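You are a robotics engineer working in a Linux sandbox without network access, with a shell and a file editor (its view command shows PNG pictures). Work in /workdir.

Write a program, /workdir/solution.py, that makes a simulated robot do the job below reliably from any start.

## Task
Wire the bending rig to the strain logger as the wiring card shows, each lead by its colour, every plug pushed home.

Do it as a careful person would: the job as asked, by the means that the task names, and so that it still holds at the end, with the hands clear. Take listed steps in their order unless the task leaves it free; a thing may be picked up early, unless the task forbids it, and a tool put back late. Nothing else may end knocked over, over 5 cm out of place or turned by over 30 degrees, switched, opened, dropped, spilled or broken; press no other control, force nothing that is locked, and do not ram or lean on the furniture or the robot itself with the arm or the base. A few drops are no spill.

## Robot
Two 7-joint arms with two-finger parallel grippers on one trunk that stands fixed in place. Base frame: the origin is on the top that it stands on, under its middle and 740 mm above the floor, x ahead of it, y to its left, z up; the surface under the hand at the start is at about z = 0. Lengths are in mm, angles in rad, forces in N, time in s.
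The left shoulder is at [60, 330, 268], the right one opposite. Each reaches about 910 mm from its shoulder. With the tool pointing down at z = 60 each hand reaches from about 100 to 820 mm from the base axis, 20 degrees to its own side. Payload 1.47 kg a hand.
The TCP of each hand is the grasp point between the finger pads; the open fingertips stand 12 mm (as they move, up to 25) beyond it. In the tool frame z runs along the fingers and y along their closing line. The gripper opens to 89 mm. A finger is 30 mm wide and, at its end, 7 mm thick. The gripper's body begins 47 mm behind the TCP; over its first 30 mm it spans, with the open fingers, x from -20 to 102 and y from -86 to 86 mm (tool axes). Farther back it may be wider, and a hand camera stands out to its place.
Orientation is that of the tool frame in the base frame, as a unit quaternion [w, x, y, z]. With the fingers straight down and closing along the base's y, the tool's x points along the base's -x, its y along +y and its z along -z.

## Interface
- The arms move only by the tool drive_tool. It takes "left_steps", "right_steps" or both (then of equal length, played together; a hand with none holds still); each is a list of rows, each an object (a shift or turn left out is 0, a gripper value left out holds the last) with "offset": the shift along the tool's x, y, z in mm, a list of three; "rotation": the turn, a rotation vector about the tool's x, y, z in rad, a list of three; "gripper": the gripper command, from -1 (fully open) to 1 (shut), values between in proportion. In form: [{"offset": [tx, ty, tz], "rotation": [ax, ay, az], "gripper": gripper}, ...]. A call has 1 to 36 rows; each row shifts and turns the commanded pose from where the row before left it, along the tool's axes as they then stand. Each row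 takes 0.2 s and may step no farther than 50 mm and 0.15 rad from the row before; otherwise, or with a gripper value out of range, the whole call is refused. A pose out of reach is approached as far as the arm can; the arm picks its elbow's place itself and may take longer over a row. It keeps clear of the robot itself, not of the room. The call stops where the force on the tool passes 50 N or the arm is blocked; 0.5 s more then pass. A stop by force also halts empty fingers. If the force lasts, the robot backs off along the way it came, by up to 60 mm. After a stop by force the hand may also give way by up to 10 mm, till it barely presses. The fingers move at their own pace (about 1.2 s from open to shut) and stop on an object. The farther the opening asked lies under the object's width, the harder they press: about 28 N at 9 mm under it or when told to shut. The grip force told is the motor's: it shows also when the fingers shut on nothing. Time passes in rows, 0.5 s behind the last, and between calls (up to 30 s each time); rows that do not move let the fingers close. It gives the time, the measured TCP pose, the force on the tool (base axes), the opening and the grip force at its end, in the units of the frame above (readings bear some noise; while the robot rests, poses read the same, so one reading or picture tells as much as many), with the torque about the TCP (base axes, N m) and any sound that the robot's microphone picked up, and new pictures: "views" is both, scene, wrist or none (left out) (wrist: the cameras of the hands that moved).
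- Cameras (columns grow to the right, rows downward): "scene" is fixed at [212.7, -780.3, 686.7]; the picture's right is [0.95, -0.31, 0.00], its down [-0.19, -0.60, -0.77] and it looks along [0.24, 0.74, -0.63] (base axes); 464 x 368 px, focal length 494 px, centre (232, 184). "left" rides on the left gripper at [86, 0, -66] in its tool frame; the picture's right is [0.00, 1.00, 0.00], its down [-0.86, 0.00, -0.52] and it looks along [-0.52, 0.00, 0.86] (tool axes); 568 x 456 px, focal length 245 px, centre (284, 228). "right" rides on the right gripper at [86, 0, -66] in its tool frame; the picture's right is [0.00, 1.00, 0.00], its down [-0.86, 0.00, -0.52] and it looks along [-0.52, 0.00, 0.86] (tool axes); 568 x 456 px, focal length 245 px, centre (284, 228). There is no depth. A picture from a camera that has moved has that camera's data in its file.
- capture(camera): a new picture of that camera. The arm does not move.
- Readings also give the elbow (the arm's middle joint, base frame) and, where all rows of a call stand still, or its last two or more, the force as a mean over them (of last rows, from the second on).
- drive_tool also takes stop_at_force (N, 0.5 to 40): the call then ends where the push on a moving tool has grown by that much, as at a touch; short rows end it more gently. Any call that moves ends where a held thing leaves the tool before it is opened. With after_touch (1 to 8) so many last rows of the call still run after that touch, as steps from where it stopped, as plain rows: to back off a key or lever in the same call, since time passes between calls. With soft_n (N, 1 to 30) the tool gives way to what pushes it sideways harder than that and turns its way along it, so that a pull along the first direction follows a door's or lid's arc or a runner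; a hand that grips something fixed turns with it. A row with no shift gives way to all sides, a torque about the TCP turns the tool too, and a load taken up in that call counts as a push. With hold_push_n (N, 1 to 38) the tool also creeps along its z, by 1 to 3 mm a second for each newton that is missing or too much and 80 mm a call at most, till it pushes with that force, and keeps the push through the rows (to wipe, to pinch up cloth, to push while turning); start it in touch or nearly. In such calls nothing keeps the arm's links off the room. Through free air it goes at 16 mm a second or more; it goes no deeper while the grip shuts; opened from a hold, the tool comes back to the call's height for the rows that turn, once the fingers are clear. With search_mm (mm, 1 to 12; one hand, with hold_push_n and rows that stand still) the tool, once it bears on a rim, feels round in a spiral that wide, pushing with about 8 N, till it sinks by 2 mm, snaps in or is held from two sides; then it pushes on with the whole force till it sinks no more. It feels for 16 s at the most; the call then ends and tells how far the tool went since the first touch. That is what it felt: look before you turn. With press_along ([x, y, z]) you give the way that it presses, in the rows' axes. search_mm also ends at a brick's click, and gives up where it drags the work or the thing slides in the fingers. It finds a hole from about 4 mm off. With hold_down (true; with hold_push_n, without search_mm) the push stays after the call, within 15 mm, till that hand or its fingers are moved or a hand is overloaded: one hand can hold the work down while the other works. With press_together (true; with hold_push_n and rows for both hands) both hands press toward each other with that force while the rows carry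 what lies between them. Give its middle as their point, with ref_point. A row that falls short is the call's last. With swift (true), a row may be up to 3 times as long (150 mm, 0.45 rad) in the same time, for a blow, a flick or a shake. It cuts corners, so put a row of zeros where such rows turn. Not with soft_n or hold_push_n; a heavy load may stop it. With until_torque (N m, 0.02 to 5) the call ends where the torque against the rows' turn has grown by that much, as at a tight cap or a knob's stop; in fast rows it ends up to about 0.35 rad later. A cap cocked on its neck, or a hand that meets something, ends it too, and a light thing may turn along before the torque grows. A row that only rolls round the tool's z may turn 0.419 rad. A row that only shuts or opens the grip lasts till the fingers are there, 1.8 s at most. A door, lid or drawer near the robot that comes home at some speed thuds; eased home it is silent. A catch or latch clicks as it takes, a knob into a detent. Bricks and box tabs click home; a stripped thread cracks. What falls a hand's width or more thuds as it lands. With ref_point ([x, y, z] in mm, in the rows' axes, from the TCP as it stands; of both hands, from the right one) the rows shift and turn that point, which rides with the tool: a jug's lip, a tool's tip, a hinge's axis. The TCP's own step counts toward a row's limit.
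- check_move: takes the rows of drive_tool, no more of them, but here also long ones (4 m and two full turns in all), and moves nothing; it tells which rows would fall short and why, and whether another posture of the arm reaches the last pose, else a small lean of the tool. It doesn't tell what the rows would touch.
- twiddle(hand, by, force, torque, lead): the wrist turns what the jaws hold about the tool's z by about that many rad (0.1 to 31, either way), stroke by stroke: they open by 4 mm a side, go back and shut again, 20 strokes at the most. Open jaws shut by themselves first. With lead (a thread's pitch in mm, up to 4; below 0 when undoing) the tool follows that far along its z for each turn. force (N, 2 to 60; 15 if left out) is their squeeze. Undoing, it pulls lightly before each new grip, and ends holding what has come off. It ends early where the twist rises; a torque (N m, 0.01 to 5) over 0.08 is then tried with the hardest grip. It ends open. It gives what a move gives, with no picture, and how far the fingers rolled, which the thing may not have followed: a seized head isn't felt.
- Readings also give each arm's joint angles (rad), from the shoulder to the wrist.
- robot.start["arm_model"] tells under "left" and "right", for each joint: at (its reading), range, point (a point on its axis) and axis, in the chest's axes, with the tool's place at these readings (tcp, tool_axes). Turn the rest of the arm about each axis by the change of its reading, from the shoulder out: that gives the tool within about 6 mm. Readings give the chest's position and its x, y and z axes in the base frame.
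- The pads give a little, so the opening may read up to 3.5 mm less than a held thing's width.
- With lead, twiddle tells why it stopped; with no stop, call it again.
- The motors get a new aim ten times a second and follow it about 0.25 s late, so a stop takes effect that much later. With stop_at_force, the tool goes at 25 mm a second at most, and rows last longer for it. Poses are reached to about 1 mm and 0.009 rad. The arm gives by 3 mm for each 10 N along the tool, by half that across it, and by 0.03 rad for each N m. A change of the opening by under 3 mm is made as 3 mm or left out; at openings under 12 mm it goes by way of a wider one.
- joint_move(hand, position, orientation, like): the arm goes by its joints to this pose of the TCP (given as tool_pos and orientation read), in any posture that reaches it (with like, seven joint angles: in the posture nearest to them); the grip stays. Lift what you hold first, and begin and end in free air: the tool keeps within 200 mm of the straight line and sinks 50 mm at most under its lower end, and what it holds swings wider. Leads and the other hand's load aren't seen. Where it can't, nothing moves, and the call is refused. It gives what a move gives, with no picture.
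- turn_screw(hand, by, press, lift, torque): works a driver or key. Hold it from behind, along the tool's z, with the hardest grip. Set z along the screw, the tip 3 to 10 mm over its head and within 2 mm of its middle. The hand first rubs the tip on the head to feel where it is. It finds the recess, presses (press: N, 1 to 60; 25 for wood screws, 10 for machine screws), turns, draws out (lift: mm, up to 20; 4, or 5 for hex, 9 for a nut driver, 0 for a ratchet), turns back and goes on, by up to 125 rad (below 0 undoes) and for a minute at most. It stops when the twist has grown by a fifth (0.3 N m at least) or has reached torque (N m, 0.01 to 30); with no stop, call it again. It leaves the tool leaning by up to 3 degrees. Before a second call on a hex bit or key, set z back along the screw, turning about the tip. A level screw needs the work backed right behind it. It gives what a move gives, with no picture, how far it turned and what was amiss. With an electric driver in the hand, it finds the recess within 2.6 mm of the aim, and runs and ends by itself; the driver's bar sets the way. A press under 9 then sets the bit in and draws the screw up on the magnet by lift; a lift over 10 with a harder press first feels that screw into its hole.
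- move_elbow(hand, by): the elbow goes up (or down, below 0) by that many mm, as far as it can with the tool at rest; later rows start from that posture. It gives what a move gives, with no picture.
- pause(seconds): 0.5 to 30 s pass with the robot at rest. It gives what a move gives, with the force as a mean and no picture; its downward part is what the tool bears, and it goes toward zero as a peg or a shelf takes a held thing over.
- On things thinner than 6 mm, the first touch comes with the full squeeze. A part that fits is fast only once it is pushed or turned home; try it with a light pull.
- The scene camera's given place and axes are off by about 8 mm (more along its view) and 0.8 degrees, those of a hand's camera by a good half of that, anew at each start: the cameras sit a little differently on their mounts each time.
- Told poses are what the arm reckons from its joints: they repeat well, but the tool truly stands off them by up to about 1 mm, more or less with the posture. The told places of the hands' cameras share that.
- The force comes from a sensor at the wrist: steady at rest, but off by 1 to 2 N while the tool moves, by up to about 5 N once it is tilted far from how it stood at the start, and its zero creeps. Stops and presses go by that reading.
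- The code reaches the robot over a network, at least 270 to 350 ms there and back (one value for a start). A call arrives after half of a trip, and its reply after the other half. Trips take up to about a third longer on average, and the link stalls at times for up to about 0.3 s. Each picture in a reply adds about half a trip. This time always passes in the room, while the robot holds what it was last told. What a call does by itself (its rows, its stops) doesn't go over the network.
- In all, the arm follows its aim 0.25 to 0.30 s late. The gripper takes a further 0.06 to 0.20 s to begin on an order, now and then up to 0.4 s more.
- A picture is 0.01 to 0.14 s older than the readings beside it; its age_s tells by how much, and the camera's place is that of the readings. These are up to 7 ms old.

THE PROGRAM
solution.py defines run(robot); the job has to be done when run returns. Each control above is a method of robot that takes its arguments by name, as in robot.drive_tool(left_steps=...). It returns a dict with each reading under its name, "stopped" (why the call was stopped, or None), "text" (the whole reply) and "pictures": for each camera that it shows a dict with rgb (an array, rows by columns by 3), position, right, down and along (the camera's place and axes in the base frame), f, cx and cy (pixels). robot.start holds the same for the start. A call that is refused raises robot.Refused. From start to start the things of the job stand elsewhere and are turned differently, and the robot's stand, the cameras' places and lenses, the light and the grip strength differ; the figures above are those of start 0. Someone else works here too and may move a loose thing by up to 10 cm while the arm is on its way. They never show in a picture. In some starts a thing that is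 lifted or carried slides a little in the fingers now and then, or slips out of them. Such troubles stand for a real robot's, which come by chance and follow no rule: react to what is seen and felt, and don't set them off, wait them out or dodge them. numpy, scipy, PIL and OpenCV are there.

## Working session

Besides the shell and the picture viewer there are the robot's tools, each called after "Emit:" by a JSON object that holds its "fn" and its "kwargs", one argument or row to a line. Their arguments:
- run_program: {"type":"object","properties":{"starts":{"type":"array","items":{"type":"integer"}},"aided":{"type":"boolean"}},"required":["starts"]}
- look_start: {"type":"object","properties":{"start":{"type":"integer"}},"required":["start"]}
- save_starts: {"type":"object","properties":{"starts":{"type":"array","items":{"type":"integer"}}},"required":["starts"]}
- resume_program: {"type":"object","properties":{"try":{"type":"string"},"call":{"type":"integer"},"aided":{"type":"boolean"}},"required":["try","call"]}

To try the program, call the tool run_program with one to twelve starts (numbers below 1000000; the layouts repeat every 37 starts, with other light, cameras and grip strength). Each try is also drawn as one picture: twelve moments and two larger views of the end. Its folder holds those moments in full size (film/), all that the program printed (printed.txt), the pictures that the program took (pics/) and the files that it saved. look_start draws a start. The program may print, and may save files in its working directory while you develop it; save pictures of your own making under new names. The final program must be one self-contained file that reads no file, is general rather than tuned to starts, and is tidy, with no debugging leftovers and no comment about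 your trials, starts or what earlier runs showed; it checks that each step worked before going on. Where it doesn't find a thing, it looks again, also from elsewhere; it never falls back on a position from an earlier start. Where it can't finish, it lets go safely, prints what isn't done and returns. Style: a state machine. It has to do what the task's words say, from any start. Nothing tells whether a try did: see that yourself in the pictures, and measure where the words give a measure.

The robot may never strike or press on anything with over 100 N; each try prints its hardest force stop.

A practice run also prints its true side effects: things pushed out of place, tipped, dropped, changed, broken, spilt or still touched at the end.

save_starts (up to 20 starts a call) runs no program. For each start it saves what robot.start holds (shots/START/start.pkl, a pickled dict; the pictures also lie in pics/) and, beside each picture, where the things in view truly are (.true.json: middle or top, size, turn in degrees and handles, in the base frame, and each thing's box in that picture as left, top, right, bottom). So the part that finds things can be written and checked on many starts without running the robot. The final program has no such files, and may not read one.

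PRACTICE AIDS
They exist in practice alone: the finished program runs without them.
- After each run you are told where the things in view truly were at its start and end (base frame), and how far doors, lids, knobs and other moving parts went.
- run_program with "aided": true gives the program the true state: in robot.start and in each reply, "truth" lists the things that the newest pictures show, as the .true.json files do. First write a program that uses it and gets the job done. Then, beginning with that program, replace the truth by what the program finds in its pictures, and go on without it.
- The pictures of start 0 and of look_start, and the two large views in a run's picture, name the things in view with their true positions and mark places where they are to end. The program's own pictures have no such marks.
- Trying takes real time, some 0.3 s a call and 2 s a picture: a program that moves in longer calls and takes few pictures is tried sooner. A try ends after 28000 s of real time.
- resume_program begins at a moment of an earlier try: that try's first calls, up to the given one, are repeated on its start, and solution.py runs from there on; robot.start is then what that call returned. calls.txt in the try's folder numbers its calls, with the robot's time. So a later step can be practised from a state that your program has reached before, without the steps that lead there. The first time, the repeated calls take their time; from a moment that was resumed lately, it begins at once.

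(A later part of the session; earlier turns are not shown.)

View /workdir/tmp/m.png

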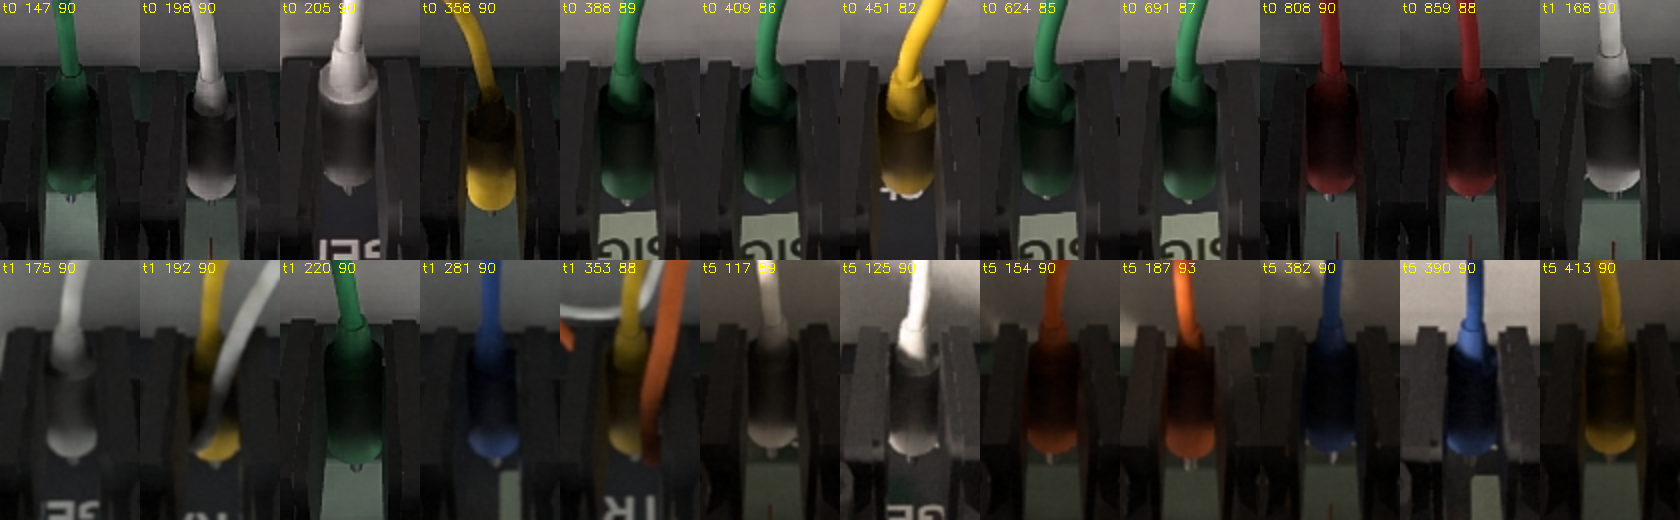

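```bash
cd /workdir && ls && wc -l parts/*.py && cat parts/10_geometry.py parts/20_view.py
```

```text
ana.py
ba1.py
build.sh
dset.py
exlib.py
mkexp.py
mont.py
parts
pics
runs
shots
solution.py
start0
t_card.py
t_det.py
t_held.py
t_show.py
tmp
  176 parts/10_geometry.py
  238 parts/20_view.py
  236 parts/30_plugs.py
   93 parts/40_card.py
  201 parts/45_bench.py
   97 parts/50_arms.py
  443 parts/60_job.py
   49 parts/dev_collect.py
   23 parts/dev_ins.py
   22 parts/dev_reach.py
   42 parts/dev_rec.py
 1620 total
import itertools
from collections import Counter
from dataclasses import dataclass
from enum import Enum, auto
from functools import cached_property, lru_cache

import cv2
import numpy as np
from scipy.optimize import least_squares
from scipy.spatial.transform import Rotation

# Lengths are in mm, forces in N and angles in rad; deg() marks the exceptions.
deg = np.radians
UP = np.array([0.0, 0.0, 1.0])
HANDS = ("left", "right")
SIDE = {"left": 1.0, "right": -1.0}
OTHER = {"left": "right", "right": "left"}

SHOULDER = (60.0, 330.0)
FOOT_RADIUS = 72.0      # of the column under each shoulder
FINGERTIP = 25.2        # from the TCP to the tips of the nearly shut fingers
FULL_OPENING = 89.0

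SOCKETS = 6             # in one level row on the front of each instrument
SOCKET_PITCH = 44.0
SOCKET_HEIGHT = 40.0
LABEL_HEIGHT = 57.0
RING_RADIUS = 7.0
HOLE_RADIUS = 2.5

PLUG_RADIUS = 7.0       # a plug, measured from the middle of its barrel
BARREL_END = 15.2
PIN_TIP = 28.3
BOOT_END = 25.5
CORD_RADIUS = 2.0

# Solid blocks of the instruments: (depth from, depth to, half width, height).
BLOCKS = {
    "rig": ((0, 115, 146, 69), (30, 90, 140, 118), (29, 115, 18, 183)),
    "logger": ((0, 122, 151, 111),),
}


# ---------------------------------------------------------------- geometry

def heading(yaw):
    return np.stack([np.cos(yaw), np.sin(yaw), np.zeros_like(yaw)], axis=-1)


def leftward(yaw):
    return heading(yaw + np.pi / 2)


def wrap(angle):
    return (angle + np.pi) % (2 * np.pi) - np.pi


def turn(vector):
    return Rotation.from_rotvec(vector).as_matrix()


def tool_axes(yaw, lean=0.0):
    """Fingers down, hand camera looking toward yaw, fingertips swung that way by lean."""
    z = np.sin(lean) * heading(yaw) - np.cos(lean) * UP
    y = leftward(yaw)
    return np.column_stack([np.cross(y, z), y, z])


@dataclass
class Pose:
    """A pose of the tool in the base frame."""
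    pos: np.ndarray
    axes: np.ndarray

    @staticmethod
    def placing(tool_point, target, axes):
        return Pose(np.asarray(target, float) - axes @ tool_point, axes)

    def to_base(self, points):
        return np.asarray(points) @ self.axes.T + self.pos

    def to_tool(self, points):
        return (np.asarray(points) - self.pos) @ self.axes

    def shifted(self, by):
        return Pose(self.pos + by, self.axes)

    def at_height(self, z):
        return Pose(np.array([self.pos[0], self.pos[1], z]), self.axes)

    @property
    def yaw(self):
        return np.arctan2(-self.axes[0, 1], self.axes[1, 1])

    @property
    def lean(self):
        return np.arcsin(-self.axes[2, 0])

    def steps_to(self, goal, stride, swing=0.14, fewest=1):
        """Evenly spaced poses on the straight way to goal, which is the last of them."""
        rotation = Rotation.from_matrix(self.axes.T @ goal.axes).as_rotvec()
        shift = goal.pos - self.pos
        count = int(np.ceil(max(np.linalg.norm(shift) / stride, np.linalg.norm(rotation) / swing, fewest)))
        return [Pose(self.pos + shift * k / count, self.axes @ turn(rotation * k / count))
                for k in range(1, count + 1)]


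@dataclass(eq=False)
class Instrument:
    """The rig or the logger: the middle of its front and the way that plugs go in."""
    kind: str
    place: np.ndarray           # x, y, yaw
    labels: np.ndarray = None   # pictures of the print over the sockets

    @property
    def yaw(self):
        return self.place[2]

    @property
    def inward(self):
        return heading(self.yaw)

    def point(self, depth, left, height):
        depth, left, height = (np.asarray(v, float)[..., None] for v in (depth, left, height))
        return np.r_[self.place[:2], 0] + depth * self.inward + left * leftward(self.yaw) + height * UP

    @staticmethod
    def socket_offset(index):
        return ((SOCKETS - 1) / 2 - np.asarray(index)) * SOCKET_PITCH

    def socket(self, index):
        """Sockets count from the left, as one faces the front."""
        return self.point(0, self.socket_offset(index), SOCKET_HEIGHT)

    def local(self, points):
        return (points - np.r_[self.place[:2], 0]) @ np.column_stack([self.inward, leftward(self.yaw), UP])

    def corners(self):
        return [np.array([self.point(*c) for c in itertools.product((near, far), (-half, half), (0, top))])
                for near, far, half, top in BLOCKS[self.kind]]

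    def distance(self, points):
        q = self.local(points)
        return np.min([block_distance(q, (near, -half, -50), (far, half, top))
                       for near, far, half, top in BLOCKS[self.kind]], axis=0)


def block_distance(points, low, high):
    """Signed distance from an axis-aligned block."""
    beyond = np.maximum(np.asarray(low) - points, points - np.asarray(high))
    return np.linalg.norm(np.maximum(beyond, 0), axis=-1) + np.minimum(beyond.max(axis=-1), 0)


def gripper_blocks(opening):
    """The hand as (low, high) blocks in the tool frame: fingers, linkage, body, camera."""
    half = opening / 2
    drawn_back = 13.0 * (max(opening - 25, 0) / (FULL_OPENING - 25)) ** 2
    width = 55 + 0.35 * opening
    blocks = []
    for reach, thickness, start, end in ((15.2, 7, 17, FINGERTIP), (16, 14.3, -15, 17),
                                         (16, 20, -23, -15), (16, 29, -36, -23)):
        for inner in (half, -half - thickness):
            blocks.append(((-reach, inner, start - drawn_back), (reach, inner + thickness, end - drawn_back)))
    return blocks + [((-17, -width, -47), (17, width, -35)), ((-25, -width, -77), (25, width, -47)),
                     ((-42, -width, -260), (42, width, -77)), ((42, -22, -115), (104, 22, -50))]


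@lru_cache(maxsize=None)
def gripper_surface(opening):
    """Points all over the hand's blocks, in the tool frame."""
    faces = []
    for low, high in gripper_blocks(opening):
        ticks = [np.linspace(a, b, int((b - a) / 9) + 2) for a, b in zip(low, high)]
        points = np.stack(np.meshgrid(*ticks), axis=-1).reshape(-1, 3)
        faces.append(points[((points == low) | (points == high)).any(axis=1)])
    return np.concatenate(faces)


# ---------------------------------------------------------------- pictures

class View:
    """A picture of a hand camera. mount is that camera's error: shift and turn in its own axes."""

    def __init__(self, picture, tool, opening, mount):
        self.rgb = np.asarray(picture["rgb"], np.float32)
        self.told_pos = np.asarray(picture["position"], float)
        self.told_axes = np.column_stack([picture[k] for k in ("right", "down", "along")])
        self.focal = picture["f"]
        self.centre = np.array([picture["cx"], picture["cy"]]) - 0.5
        self.tool, self.opening = tool, opening
        self.set_mount(mount)

    @cached_property
    def colours(self):
        return colour_maps(self.rgb)

    @cached_property
    def leads(self):
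        """For each colour, 1 where the picture shows a lead of it."""
        masks = {colour: self.colours[colour] > 0.17 for colour in HUES}
        masks["white"] = cv2.morphologyEx(self.colours["white"], cv2.MORPH_TOPHAT, disc(5)) > 0.11
        return {colour: mask.astype(np.float32) for colour, mask in masks.items()}

    @cached_property
    def shade(self):
        return np.sqrt(self.rgb.mean(axis=2) + 4)

    def set_mount(self, mount):
        self.pos = self.told_pos + self.told_axes @ mount[:3]
        self.axes = self.told_axes @ turn(mount[3:])

    def project(self, points):
        q = (points - self.pos) @ self.axes
        return q[..., :2] / np.maximum(q[..., 2:], 1.0) * self.focal + self.centre

    def grain(self, point):
        """The size of a pixel at that point."""
        return max((point - self.pos) @ self.axes[:, 2], 1.0) / self.focal

    def within(self, pixels):
        return ((pixels >= 0) & (pixels <= np.array(self.rgb.shape[1::-1]) - 1)).all(axis=-1)

    def ray(self, pixels):
        flat = (np.asarray(pixels, float) - self.centre) / self.focal
        return np.concatenate([flat, np.ones_like(flat[..., :1])], axis=-1) @ self.axes.T

    def on_level(self, pixels, height):
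        ray = self.ray(pixels)
        return self.pos + ray * (height - self.pos[2]) / np.minimum(ray[..., 2:], -1e-3)

    def sample(self, image, points):
        return read_pixels(image, self.project(points))

    def cover(self, solids, margin):
        """Mask of the pixels that convex solids, given by their corners, take up."""
        mask = np.zeros(self.rgb.shape[:2], np.uint8)
        for corners in solids:
            depth = (corners - self.pos) @ self.axes[:, 2] - 8.0
            ahead, behind = np.flatnonzero(depth > 0), np.flatnonzero(depth <= 0)
            if len(ahead):
                cuts = [corners[i] + (corners[j] - corners[i]) * depth[i] / (depth[i] - depth[j])
                        for i in ahead for j in behind]
                outline = self.project(np.array([*corners[ahead], *cuts]))
                cv2.fillConvexPoly(mask, cv2.convexHull(np.round(outline).astype(np.int32)), 1)
        return cv2.dilate(mask, disc(margin)) > 0

    @cached_property
    def unhidden(self):
        """1 where the hand itself does not fill the picture."""
        solids = [self.tool.to_base(list(itertools.product(*zip(low, high))))
                  for low, high in gripper_blocks(self.opening)[:-2]]
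        return (~self.cover(solids, 1)).astype(np.float32)


def disc(radius):
    return cv2.getStructuringElement(cv2.MORPH_ELLIPSE, (2 * radius + 1, 2 * radius + 1))


def blur(image, sigma):
    return cv2.GaussianBlur(image, (0, 0), sigma)


def read_pixels(image, pixels):
    """Bilinear samples, 0 outside the picture."""
    shape = pixels.shape[:-1]
    grid = np.clip(pixels, -9, 9999).astype(np.float32).reshape(shape[0] if shape else 1, -1, 2)
    return cv2.remap(image, grid, None, cv2.INTER_LINEAR).reshape(shape + image.shape[2:])


def peaks(score, radius, floor, most):
    """Rows and columns of the highest local maxima, the best first."""
    rows, cols = np.nonzero((score >= cv2.dilate(score, disc(radius))) & (score > floor))
    order = np.argsort(-score[rows, cols])[:most]
    return rows[order], cols[order]


def summit(before, top, after):
    """Offset of a parabola's top from the middle one of three samples."""
    return 0.5 * (before - after) / min(before - 2 * top + after, -1e-9)


# ---------------------------------------------------------------- sockets

PATCH_GRAIN = 0.25


def ring_candidates(view):
    """Places at socket height that look like a bright ring on a dark upright front."""
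    x, y = np.meshgrid(np.arange(280.0, 720.0), view.pos[1] + np.arange(-420.0, 420.0), indexing="ij")
    grid = np.dstack([x, y, np.full_like(x, SOCKET_HEIGHT)])

    def circle(radius):
        return np.array([view.sample(view.shade, grid + radius * np.array([0, np.cos(a), np.sin(a)]))
                         for a in np.arange(10) * np.pi / 5])

    ring, around, hole = circle(4.6), circle(9.6), view.sample(view.shade, grid)
    rise = ring.mean(axis=0) - around.mean(axis=0)
    score = rise / (np.abs(rise) + ring.std(axis=0) + around.std(axis=0) + 0.6)
    score *= np.clip(0.75 + (ring.mean(axis=0) - hole) / (np.abs(rise) + 0.3), 0.3, 1)
    score *= (view.sample(view.unhidden, grid) > 0.99) & (around.min(axis=0) > 1.9)
    rows, cols = peaks(score.astype(np.float32), 5, 0.25, 70)
    return grid[rows, cols, :2], score[rows, cols]


def socket_rows(view):
    """Rows of evenly pitched rings, as (score of each ring, place), the best first."""
    spots, scores = ring_candidates(view)
    found = []
    for a, b in itertools.permutations(range(len(spots)), 2):
        span = spots[b] - spots[a]
        count = round(np.hypot(*span) / SOCKET_PITCH)
        if not 0 < count < SOCKETS or -span[1] < 1.2 * abs(span[0]):
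            continue
        step = span / count
        if abs(np.hypot(*step) / SOCKET_PITCH - 1) > 0.07:
            continue
        for first in range(SOCKETS - count):
            row = spots[a] + np.outer(np.arange(SOCKETS) - first, step)
            miss = np.linalg.norm(row[:, None] - spots, axis=2)
            found.append(((scores * np.exp(-(miss / 4) ** 2)).max(axis=1),
                          np.r_[row.mean(axis=0), np.arctan2(step[0], -step[1])]))
    return sorted(found, key=lambda row: -row[0].sum())


def front_greenness(view, place):
    """The rig's front is green, the logger's black."""
    front = Instrument("", place).point(0, *np.meshgrid(np.arange(-125, 126, 5), np.arange(8, 30, 4)))
    red, green, blue = np.median(view.sample(view.rgb, front), axis=(0, 1)) + 2
    return green / (0.65 * red + 0.35 * blue)


def front_patch(instrument, index, height, shape):
    """A grid of points on the front, as a picture of that shape, centred over or on a socket."""
    down, right = (np.indices(shape) - (np.array(shape)[:, None, None] - 1) / 2) * PATCH_GRAIN
    return instrument.point(0, instrument.socket_offset(index) - right, height - down)


def locate_mark(view, instrument, index, height, model, reach):
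    """The pixel of a ring or label, sought within reach of where it should be; None if unseen."""
    margin = int(reach / PATCH_GRAIN)
    patch = view.sample(view.shade, front_patch(instrument, index, height, np.add(model.shape, 2 * margin)))
    match = cv2.matchTemplate(patch, model, cv2.TM_CCOEFF_NORMED)
    row, col = np.unravel_index(match.argmax(), match.shape)
    if match.max() < 0.75 or not (0 < row < 2 * margin and 0 < col < 2 * margin):
        return None
    right = (col + summit(*match[row, col - 1:col + 2]) - margin) * PATCH_GRAIN
    down = (row + summit(*match[row - 1:row + 2, col]) - margin) * PATCH_GRAIN
    tall, wide = 0.37 * PATCH_GRAIN * np.array(model.shape)
    points = instrument.point(0, instrument.socket_offset(index) - right + np.array([0, -wide, wide, 0, 0]),
                              height - down + np.array([0, 0, 0, -tall, tall]))
    return view.project(points[0]) if view.sample(view.unhidden, points).min() > 0.99 else None


def sightings(view, instrument, height, models, reach):
    seen = [(index, locate_mark(view, instrument, index, height, model, reach)) for index, model in models.items()]
    return [(view, index, height, pixel) for index, pixel in seen if pixel is not None]


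def ring_sightings(view, instrument, indices, reach):
    radius = np.hypot(*np.indices((77, 77)) - 38) * PATCH_GRAIN
    ring = ((radius > HOLE_RADIUS) & (radius < RING_RADIUS)).astype(np.float32)
    models = {index: blur(ring, 0.8 * view.grain(instrument.socket(index)) / PATCH_GRAIN) for index in indices}
    return sightings(view, instrument, SOCKET_HEIGHT, models, reach)


def label_sightings(view, instrument, reach):
    return sightings(view, instrument, LABEL_HEIGHT, dict(enumerate(instrument.labels)), reach)


def label_pictures(views, instrument):
    """The print over each socket, as the mean of the views that show it whole."""
    sums = np.zeros((SOCKETS, 69, 173), np.float32)
    for view, index in itertools.product(views, range(SOCKETS)):
        points = front_patch(instrument, index, LABEL_HEIGHT, sums.shape[1:])
        if view.sample(view.unhidden, points).min() > 0.99:
            frame = view.project(points[[0, 0, -1, -1], [0, -1, -1, 0]]).astype(np.float32)
            sums[index] += view.sample(view.shade, points) * (cv2.contourArea(frame) / 1000) ** 2
    return sums


def sighting_misses(seen, place):
    trial = Instrument("", place)
    return np.concatenate([view.project(trial.point(0, trial.socket_offset(index), height)) - pixel
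                           for view, index, height, pixel in seen])


def calibrate(seen, instrument, mount):
    """Camera mount and instrument place that explain all sightings, and the typical miss in pixels."""
    spread = np.r_[[5.0] * 3, [deg(0.5)] * 3]
    views = {sighting[0] for sighting in seen}

    def misses(v):
        for view in views:
            view.set_mount(v[:6] * spread)
        return sighting_misses(seen, v[6:])

    fit = least_squares(lambda v: np.r_[misses(v) / 0.5, v[:6]], np.r_[mount / spread, instrument.place],
                        loss="soft_l1", x_scale=np.r_[np.ones(8), 0.01])
    return fit.x[:6] * spread, fit.x[6:], np.abs(misses(fit.x)).mean()


def track(view, instrument, free):
    """Corrects an instrument's place from its labels and free rings; False if they are not there."""
    seen = label_sightings(view, instrument, 10) + ring_sightings(view, instrument, free, 10)
    if len(seen) < 2:
        return False
    spread = np.array([5.0, 5.0, deg(1.5)])
    fit = least_squares(lambda v: np.r_[sighting_misses(seen, instrument.place + v * spread) / 0.5, v],
                        np.zeros(3), loss="soft_l1")
    place = instrument.place + fit.x * spread
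    if np.median(np.abs(sighting_misses(seen, place))) > 1.0:
        return False
    instrument.place = place
    return True
```

```bash
cd /workdir && cat parts/30_plugs.py parts/40_card.py
```

```text
# ---------------------------------------------------------------- plugs and cords

HUES = {"red": (-25, 10.5), "orange": (10.5, 34), "yellow": (34, 85), "green": (110, 175), "blue": (195, 255)}
COLOURS = (*HUES, "white")


def colour_maps(rgb):
    """For each lead colour a picture in which that colour stands out bright."""
    rgb = blur(rgb, 0.5) + 3
    level = rgb.mean(axis=2)
    light = 0.45 * np.log(level + 10) - 0.2 * np.log(285 - level)
    tint = rgb / level[..., None]
    greyish = (np.ptp(tint, axis=2) < 0.3) & (level > 60) & (level < 235)
    if greyish.any():
        rgb = rgb / np.median(tint[greyish], axis=0)
    hue = (cv2.cvtColor(rgb / 255, cv2.COLOR_RGB2HSV)[..., 0] + 60) % 360 - 60
    strength = np.ptp(rgb, axis=2) / (rgb.max(axis=2) + 40)
    maps = {colour: strength * ((hue > low) & (hue <= high)) for colour, (low, high) in HUES.items()}
    plain = cv2.erode(((strength < 0.13) & (level > 50)).astype(np.float32), disc(1))
    filling = (blur(light * plain, 4) + 1e-3 * light) / (blur(plain, 4) + 1e-3)
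    return {**maps, "white": np.where(plain > 0, light, np.minimum(filling, light + 0.25) - 0.02)}


@dataclass
class Plug:
    """The middle of a plug's barrel and the way that its pin points."""
    centre: np.ndarray
    axis: np.ndarray
    score: float = 0.0
    view: View = None

    @property
    def yaw(self):
        return np.arctan2(self.axis[1], self.axis[0])

    def along(self, distance):
        return self.centre + np.multiply.outer(distance, self.axis)

    def distance(self, points):
        along = (points - self.centre) @ self.axis
        radial = np.linalg.norm(points - self.along(along), axis=-1)
        q = np.stack([along, radial], axis=-1)
        return np.minimum(block_distance(q, (-BARREL_END, -99), (BARREL_END, PLUG_RADIUS)),
                          block_distance(q, (-BOOT_END, -99), (PIN_TIP, 3)))

    def corners(self):
        across = leftward(self.yaw)
        return np.array([self.along(a) + b * across + c * np.cross(self.axis, across)
                         for a, b, c in itertools.product((-BOOT_END, BARREL_END), (-8, 8), (-8, 8))])


def unit(vectors):
    return vectors / np.maximum(np.linalg.norm(vectors, axis=-1, keepdims=True), 1e-9)


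def outline_probes(step):
    """Pairs of points just in and outside a plug's outline, four pairs for each of its parts.

    A point is (along the axis, sideways, bulge of a rim).
    """
    flank = np.array([2.0, 5.5, 9.0, 12.5])
    parts = [[((end * a, side * (PLUG_RADIUS - step), 0), (end * a, side * (PLUG_RADIUS + step), 0)) for a in flank]
             for end in (1, -1) for side in (1, -1)]
    for end, sideways in ((1, (-4.6, -3.2, 3.2, 4.6)), (-1, (-5.9, -5.2, 5.2, 5.9))):
        parts.append([tuple((end * (BARREL_END + out * 1.3 * step), s, end * np.sqrt(PLUG_RADIUS ** 2 - s * s))
                            for out in (-1, 1)) for s in sideways])
    parts.append([((a, side * 2, 0), (a, side * 14, 0)) for a in (-8, 8) for side in (1, -1)])
    parts.append([((a, 0, -2), (a - 3, side * 8, -2)) for a in (-20, -23) for side in (1, -1)])
    parts.append([((a, 0, 0), (a, side * 5.5, 0)) for a in (-31, -37) for side in (1, -1)])
    return np.array(parts)


def plug_evidence(view, colour, centres, axes, step):
    """How clearly each part of the outline shows (-1 to 1), for many supposed plugs at once."""
    sight = unit(centres - view.pos)
    sideways = unit(np.cross(axes, sight))
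    bulge = np.cross(axes, sideways) * np.sign(np.sum(axes * sight, axis=1, keepdims=True))
    probes = outline_probes(step)
    points = centres[:, None] + probes.reshape(-1, 3) @ np.stack([axes, sideways, bulge], axis=1)
    pixels = view.project(points).reshape(len(centres), *probes.shape[:3], 2)
    values = read_pixels(view.colours[colour], pixels)
    rise = (values[..., 0] - values[..., 1]) * view.within(pixels).all(axis=-1)
    return (rise / (np.abs(rise) + 0.08)).mean(axis=2)


def outline_merit(view, colour, centres, axes, step=None):
    """The mean evidence, in which the weakest parts count double."""
    parts = plug_evidence(view, colour, centres, axes, step or 1.2 * max(view.grain(centres[0]), 1))
    return np.sort(parts, axis=1) @ np.array([2, 2, 2, 1, 1, 1, 1, 1, 1]) / 12


def climb(merit, start, steps, rounds):
    """Pattern search for the highest merit, which is asked of many trial vectors at once."""
    best, steps = np.asarray(start, float), np.asarray(steps, float)
    moves = np.array(list(itertools.product((0, -1, 1), repeat=len(best))))
    for _ in range(rounds):
        merits = merit(best + moves * steps)
        if merits.argmax() == 0:
            steps = steps / 2
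        else:
            best = best + moves[merits.argmax()] * steps
    return best, merits.max()


def follow_cord(view, colour, plug, length):
    """Points along the cord that leaves a lying plug, and how clearly it shows at each."""
    stride, bends = 6.0, deg([0, -7, 7, -15, 15])
    ways = plug.along(np.array([[-BOOT_END]]))
    shown, yaws, totals = np.zeros((1, 0)), np.array([plug.yaw + np.pi]), np.zeros(1)
    for count in range(int(length / stride)):
        parent = np.repeat(np.arange(len(ways)), len(bends))
        bend = np.tile(bends, len(ways))
        yaws = yaws[parent] + bend
        points = ways[parent, -1] + stride * heading(yaws)
        points[:, 2] = max(PLUG_RADIUS - 0.5 * count, CORD_RADIUS + 1)
        sideways = unit(np.cross(heading(yaws), points - view.pos)) * (CORD_RADIUS + 1.5 * view.grain(points[0]))
        pixels = view.project(points[:, None] + sideways[:, None] * np.array([[0], [1], [-1]]))
        values = read_pixels(view.colours[colour], pixels)
        ridge = np.maximum(values[:, 0] - values[:, 1:].max(axis=1), 0)
        ridge = np.where(view.within(pixels).all(axis=1), ridge / (ridge + 0.05), 0.3)
        totals = totals[parent] + ridge - 1.5 * bend ** 2
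        keep = np.argsort(-totals)[:40]
        ways = np.concatenate([ways[parent], points[:, None]], axis=1)[keep]
        shown = np.column_stack([shown[parent], ridge])[keep]
        yaws, totals = yaws[keep], totals[keep]
    return ways[0, 1:], shown[0]


def pin_evidence(view, plug):
    """How clearly a thin line, bright or dark, continues the barrel (0 to 1)."""
    sideways = unit(np.cross(plug.axis, plug.centre - view.pos))
    step = 1.2 + view.grain(plug.centre)
    across = np.add.outer([-0.8, 0, 0.8], [0, step, -step])
    points = plug.along(np.arange(20.0, 28.0))[:, None, None] + across[..., None] * sideways
    values = np.log(view.sample(view.rgb, points).mean(axis=-1) + 20)
    rises = values[..., :1] - values[..., 1:]
    line = np.maximum(np.maximum(rises.min(axis=2), -rises.max(axis=2)).max(axis=1), 0)
    return (line / (line + 0.08)).mean()


def lying_plugs(view, colour, solids, middle, reach):
    """Plugs of one colour that lie within reach of middle, the clearest first."""
    x, y = np.meshgrid(np.arange(max(middle[0] - reach, 40), min(middle[0] + reach, 640), 2.0),
                       np.arange(middle[1] - reach, middle[1] + reach, 2.0))
    grid = np.dstack([x, y, np.full_like(x, PLUG_RADIUS)])
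    free = view.sample(view.unhidden * ~view.cover(solids, 1), grid) > 0.99
    free &= np.hypot(x - SHOULDER[0], np.abs(y) - SHOULDER[1]) > FOOT_RADIUS
    flat = view.sample(view.colours[colour], grid)
    if colour == "white":
        slopes = np.array(np.gradient(blur(flat, 0.6))) * cv2.erode(free.astype(np.uint8), disc(2))
        slopes /= np.hypot(*slopes) + 0.03
        blobs = -blur(np.gradient(slopes[0], axis=0) + np.gradient(slopes[1], axis=1), 2.0)
        rows, cols = peaks(blobs * free, 3, 0.02, 50)
    else:
        rows, cols = peaks(blur(cv2.morphologyEx(flat, cv2.MORPH_OPEN, disc(2)) * free, 2.0) * free, 5, 0.06, 8)

    def merit(trials, step=None):
        centres = np.column_stack([trials[:, :2], np.full(len(trials), PLUG_RADIUS)])
        return outline_merit(view, colour, centres, heading(trials[:, 2]), step)

    offsets = np.array([[*(along * heading(yaw) + side * leftward(yaw))[:2], yaw]
                        for yaw in np.arange(30) * deg(12) for along in (-10, -5, 0, 5, 10) for side in (-1.5, 1.5)])
    rough = []
    for spot in grid[rows, cols]:
        trials = offsets + [*spot[:2], 0]
        merits = merit(trials, 2.5)
        rough.append((merits.max(), trials[merits.argmax()]))
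    found = []
    for _, start in sorted(rough, key=lambda entry: -entry[0])[:7]:
        for flip in (0, np.pi):
            best, outline = climb(merit, start + [0, 0, flip], (1.5, 1.5, deg(5)), 12)
            if outline > 0.15:
                plug = Plug(np.r_[best[:2], PLUG_RADIUS], heading(best[2]), view=view)
                cord = follow_cord(view, colour, plug, 60)[1].mean()
                plug.score = min(0.55 * outline + 0.3 * cord + 0.15 * pin_evidence(view, plug), outline + 0.1 * cord)
                found.append(plug)
    return distinct(sorted(found, key=lambda plug: -plug.score))


def distinct(plugs):
    kept = []
    for plug in plugs:
        if all(np.linalg.norm(plug.centre - other.centre) > 25 for other in kept):
            kept.append(plug)
    return kept


def raised_plug(colour, far, near):
    """The plug of two sightings, if they agree that it is off the table; else the near sighting."""
    rays = [unit(plug.centre - plug.view.pos) for plug in (far, near)]
    lengths = np.linalg.lstsq(np.column_stack([-rays[0], rays[1]]), far.view.pos - near.view.pos, rcond=None)[0]
    centre = near.view.pos + lengths[1] * rays[1]
    gap = np.linalg.norm(far.view.pos + lengths[0] * rays[0] - centre)
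    if gap > 3 or not 13 < centre[2] < 70 or rays[0] @ rays[1] > np.cos(deg(12)):
        return near

    def axes(trials):
        return unit(heading(trials[..., 3]) + trials[..., 4:] * UP)

    def merit(trials):
        return sum(outline_merit(plug.view, colour, trials[:, :3], axes(trials)) for plug in (far, near)) / 2

    best, score = climb(merit, [*centre, near.yaw, 0], (1, 1, 2, deg(5), 0.15), 20)
    return Plug(best[:3], axes(best), score, near.view) if score > 0.5 else near


def seat_gap(view, colour, seat):
    """How far a plug stands out from its seat in a socket, and how clearly it shows there."""
    gaps, aside = (grid.ravel() for grid in np.meshgrid(np.arange(-3, 14, 0.25), (-1, 0, 1)))
    centres = seat.along(-gaps) + np.outer(aside, leftward(seat.yaw))
    parts = plug_evidence(view, colour, centres, np.tile(seat.axis, (len(gaps), 1)), 1.2)
    merits = parts[:, :8] @ np.array([1, 1, 1, 1, 2, 2, 1, 1]) / 10
    return gaps[merits.argmax()], merits.max()


def held_plug(view, colour, expected):
    """The plug between the fingers, in the tool frame; it may have slid or tipped since it was taken."""
    def placed(trials):
        x, z, pitch = np.moveaxis(trials, -1, 0)
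        return np.stack([x, 0 * x, z], axis=-1), np.stack([-np.cos(pitch), 0 * x, np.sin(pitch)], axis=-1)

    start = np.array([expected.centre[0], expected.centre[2], np.arcsin(expected.axis[2])])

    def merit(trials, step=0.8):
        centres, axes = placed(trials)
        parts = plug_evidence(view, colour, view.tool.to_base(centres), axes @ view.tool.axes.T, step)
        return parts @ HELD_WEIGHTS - 0.002 * np.linalg.norm((trials - start) / HELD_SPREAD, axis=1)

    trials = start + np.array(list(itertools.product(np.arange(-16, 17, 1.5), range(-8, 9, 2), deg([-20, -10, 0, 10, 20]))))
    rough = trials[np.argsort(-merit(trials, 1.6))[:6]]
    best, score = max((climb(merit, trial, (1, 1, deg(3)), 20) for trial in rough), key=lambda found: found[1])
    return Plug(*placed(best), score)
HELD_WEIGHTS=np.array([1,1,1,1,2,2,0.5,1,0])/9.5
HELD_SPREAD=np.array([3,1,deg(3)])


# ---------------------------------------------------------------- the wiring card

BAR_LENGTH = 203.0      # each row: the rig's label, a bar in the lead's colour, the logger's label
ROW_PITCH = 32.7
LABEL_SPAN = {"rig": (-212.0, -109.0), "logger": (109.0, 195.0)}


def colour_bars(view, colour):
    """Long level patches of a colour, each as the pixels of its left and right end."""
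    mask = cv2.morphologyEx((view.colours[colour] > 0.15).astype(np.uint8), cv2.MORPH_CLOSE, disc(1))
    bars = []
    for outline in cv2.findContours(mask, cv2.RETR_LIST, cv2.CHAIN_APPROX_NONE)[0]:
        centre, size, angle = cv2.minAreaRect(outline)
        length, width = max(size) + 1, min(size) + 1
        way = heading(deg(angle if size[0] > size[1] else angle + 90))[:2]
        filled = cv2.contourArea(cv2.convexHull(outline)) / max(size[0] * size[1], 1)
        if length > 60 and 5 < length / width < 13 and filled > 0.85 and abs(way[0]) > 0.85:
            ends = centre + np.outer([0.5, -0.5], way * length)
            bars.append(ends[np.argsort(-view.ray(ends)[:, 1])])
    return bars


def card_layouts(view):
    """Ways to read the bars in view as the card: (colour of each row, homography from card to picture)."""
    for bars in itertools.product(*(colour_bars(view, colour) for colour in HUES)):
        bars = np.array(bars)
        span = (bars[:, 1] - bars[:, 0]).mean(axis=0)
        drop = bars.mean(axis=1) @ np.array([-span[1], span[0]]) / (span @ span) * BAR_LENGTH / ROW_PITCH
        order = np.argsort(drop)
        rows = np.zeros(len(bars), int)
        rows[order[1:]] = np.cumsum(np.round(np.diff(drop[order])))
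        if len(set(rows)) < len(rows):
            continue
        for first in range(SOCKETS - rows.max()):
            on_card = np.array([(side * BAR_LENGTH / 2, (first + row) * ROW_PITCH) for row in rows for side in (-1, 1)])
            mapping = cv2.findHomography(on_card, bars.reshape(-1, 2))[0]
            if mapping is not None and np.abs(cv2.perspectiveTransform(on_card[None], mapping)
                                              - bars.reshape(-1, 2)).max() < 3:
                colour_at = dict(zip(first + rows, HUES))
                yield [colour_at.get(row, "white") for row in range(SOCKETS)], mapping


def lettering(bright):
    """Bright print, cut to its own bounds and brought to one size."""
    ink = cv2.morphologyEx(bright, cv2.MORPH_TOPHAT, disc(len(bright) // 6))
    ink = np.clip(ink / (np.percentile(ink, 95) + 1e-6), 0, 1)

    def bounds(profile):
        return np.flatnonzero(profile >= 0.45 * profile.max())[[0, -1]]

    top, bottom = bounds(np.percentile(ink, 80, axis=1))
    left, right = bounds(np.percentile(ink[top:bottom + 1], 90, axis=0))
    frame = np.meshgrid(left + (right - left) * np.linspace(-0.09, 1.09, 112),
                        top + (bottom - top) * np.linspace(-0.25, 1.25, 40))
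    return blur(read_pixels(ink, np.dstack(frame)), 1.2)


def likeness(one, other):
    """How alike two letterings are; each piece may sit a little off."""
    return np.mean([cv2.matchTemplate(one[:, start:start + 34], other[2:-2, start + 3:start + 31],
                                      cv2.TM_CCOEFF_NORMED).max() for start in (0, 26, 52, 78)])


def card_labels(view, mapping, kind):
    across, down = np.meshgrid(np.arange(*LABEL_SPAN[kind], 0.4), np.arange(-14.0, 14.0, 0.4))
    dark = -np.log(view.rgb.mean(axis=2) + 30)
    return np.array([lettering(read_pixels(dark, cv2.perspectiveTransform(np.dstack([across, down + row * ROW_PITCH]),
                                                                          mapping)))
                     for row in range(SOCKETS)])


def pair_labels(on_card, on_instrument):
    """For each row of the card its socket, and by how much that beats every other pairing."""
    alike = np.array([[likeness(one, other) for other in on_instrument] for one in on_card])
    pairings = np.array(list(itertools.permutations(range(SOCKETS))))
    fits = alike[np.arange(SOCKETS), pairings]
    best, second = np.argsort(-fits.sum(axis=1))[:2]
    return pairings[best], (fits[best].sum() - fits[second].sum()) * (fits[best].min() > 0.65)


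def card_wiring(view, instruments):
    """The wiring as {colour: {kind: socket}}, and how sure the reading is (0 if there is none)."""
    labels = {each.kind: [lettering(picture) for picture in each.labels] for each in instruments}
    wiring, sureness = None, 0.0
    for colours, mapping in card_layouts(view):
        paired = {kind: pair_labels(card_labels(view, mapping, kind), labels[kind]) for kind in labels}
        margin = min(margin for _, margin in paired.values())
        if margin > sureness:
            sureness = margin
            wiring = {colour: {kind: int(paired[kind][0][row]) for kind in paired} for row, colour in enumerate(colours)}
    return wiring, sureness
```

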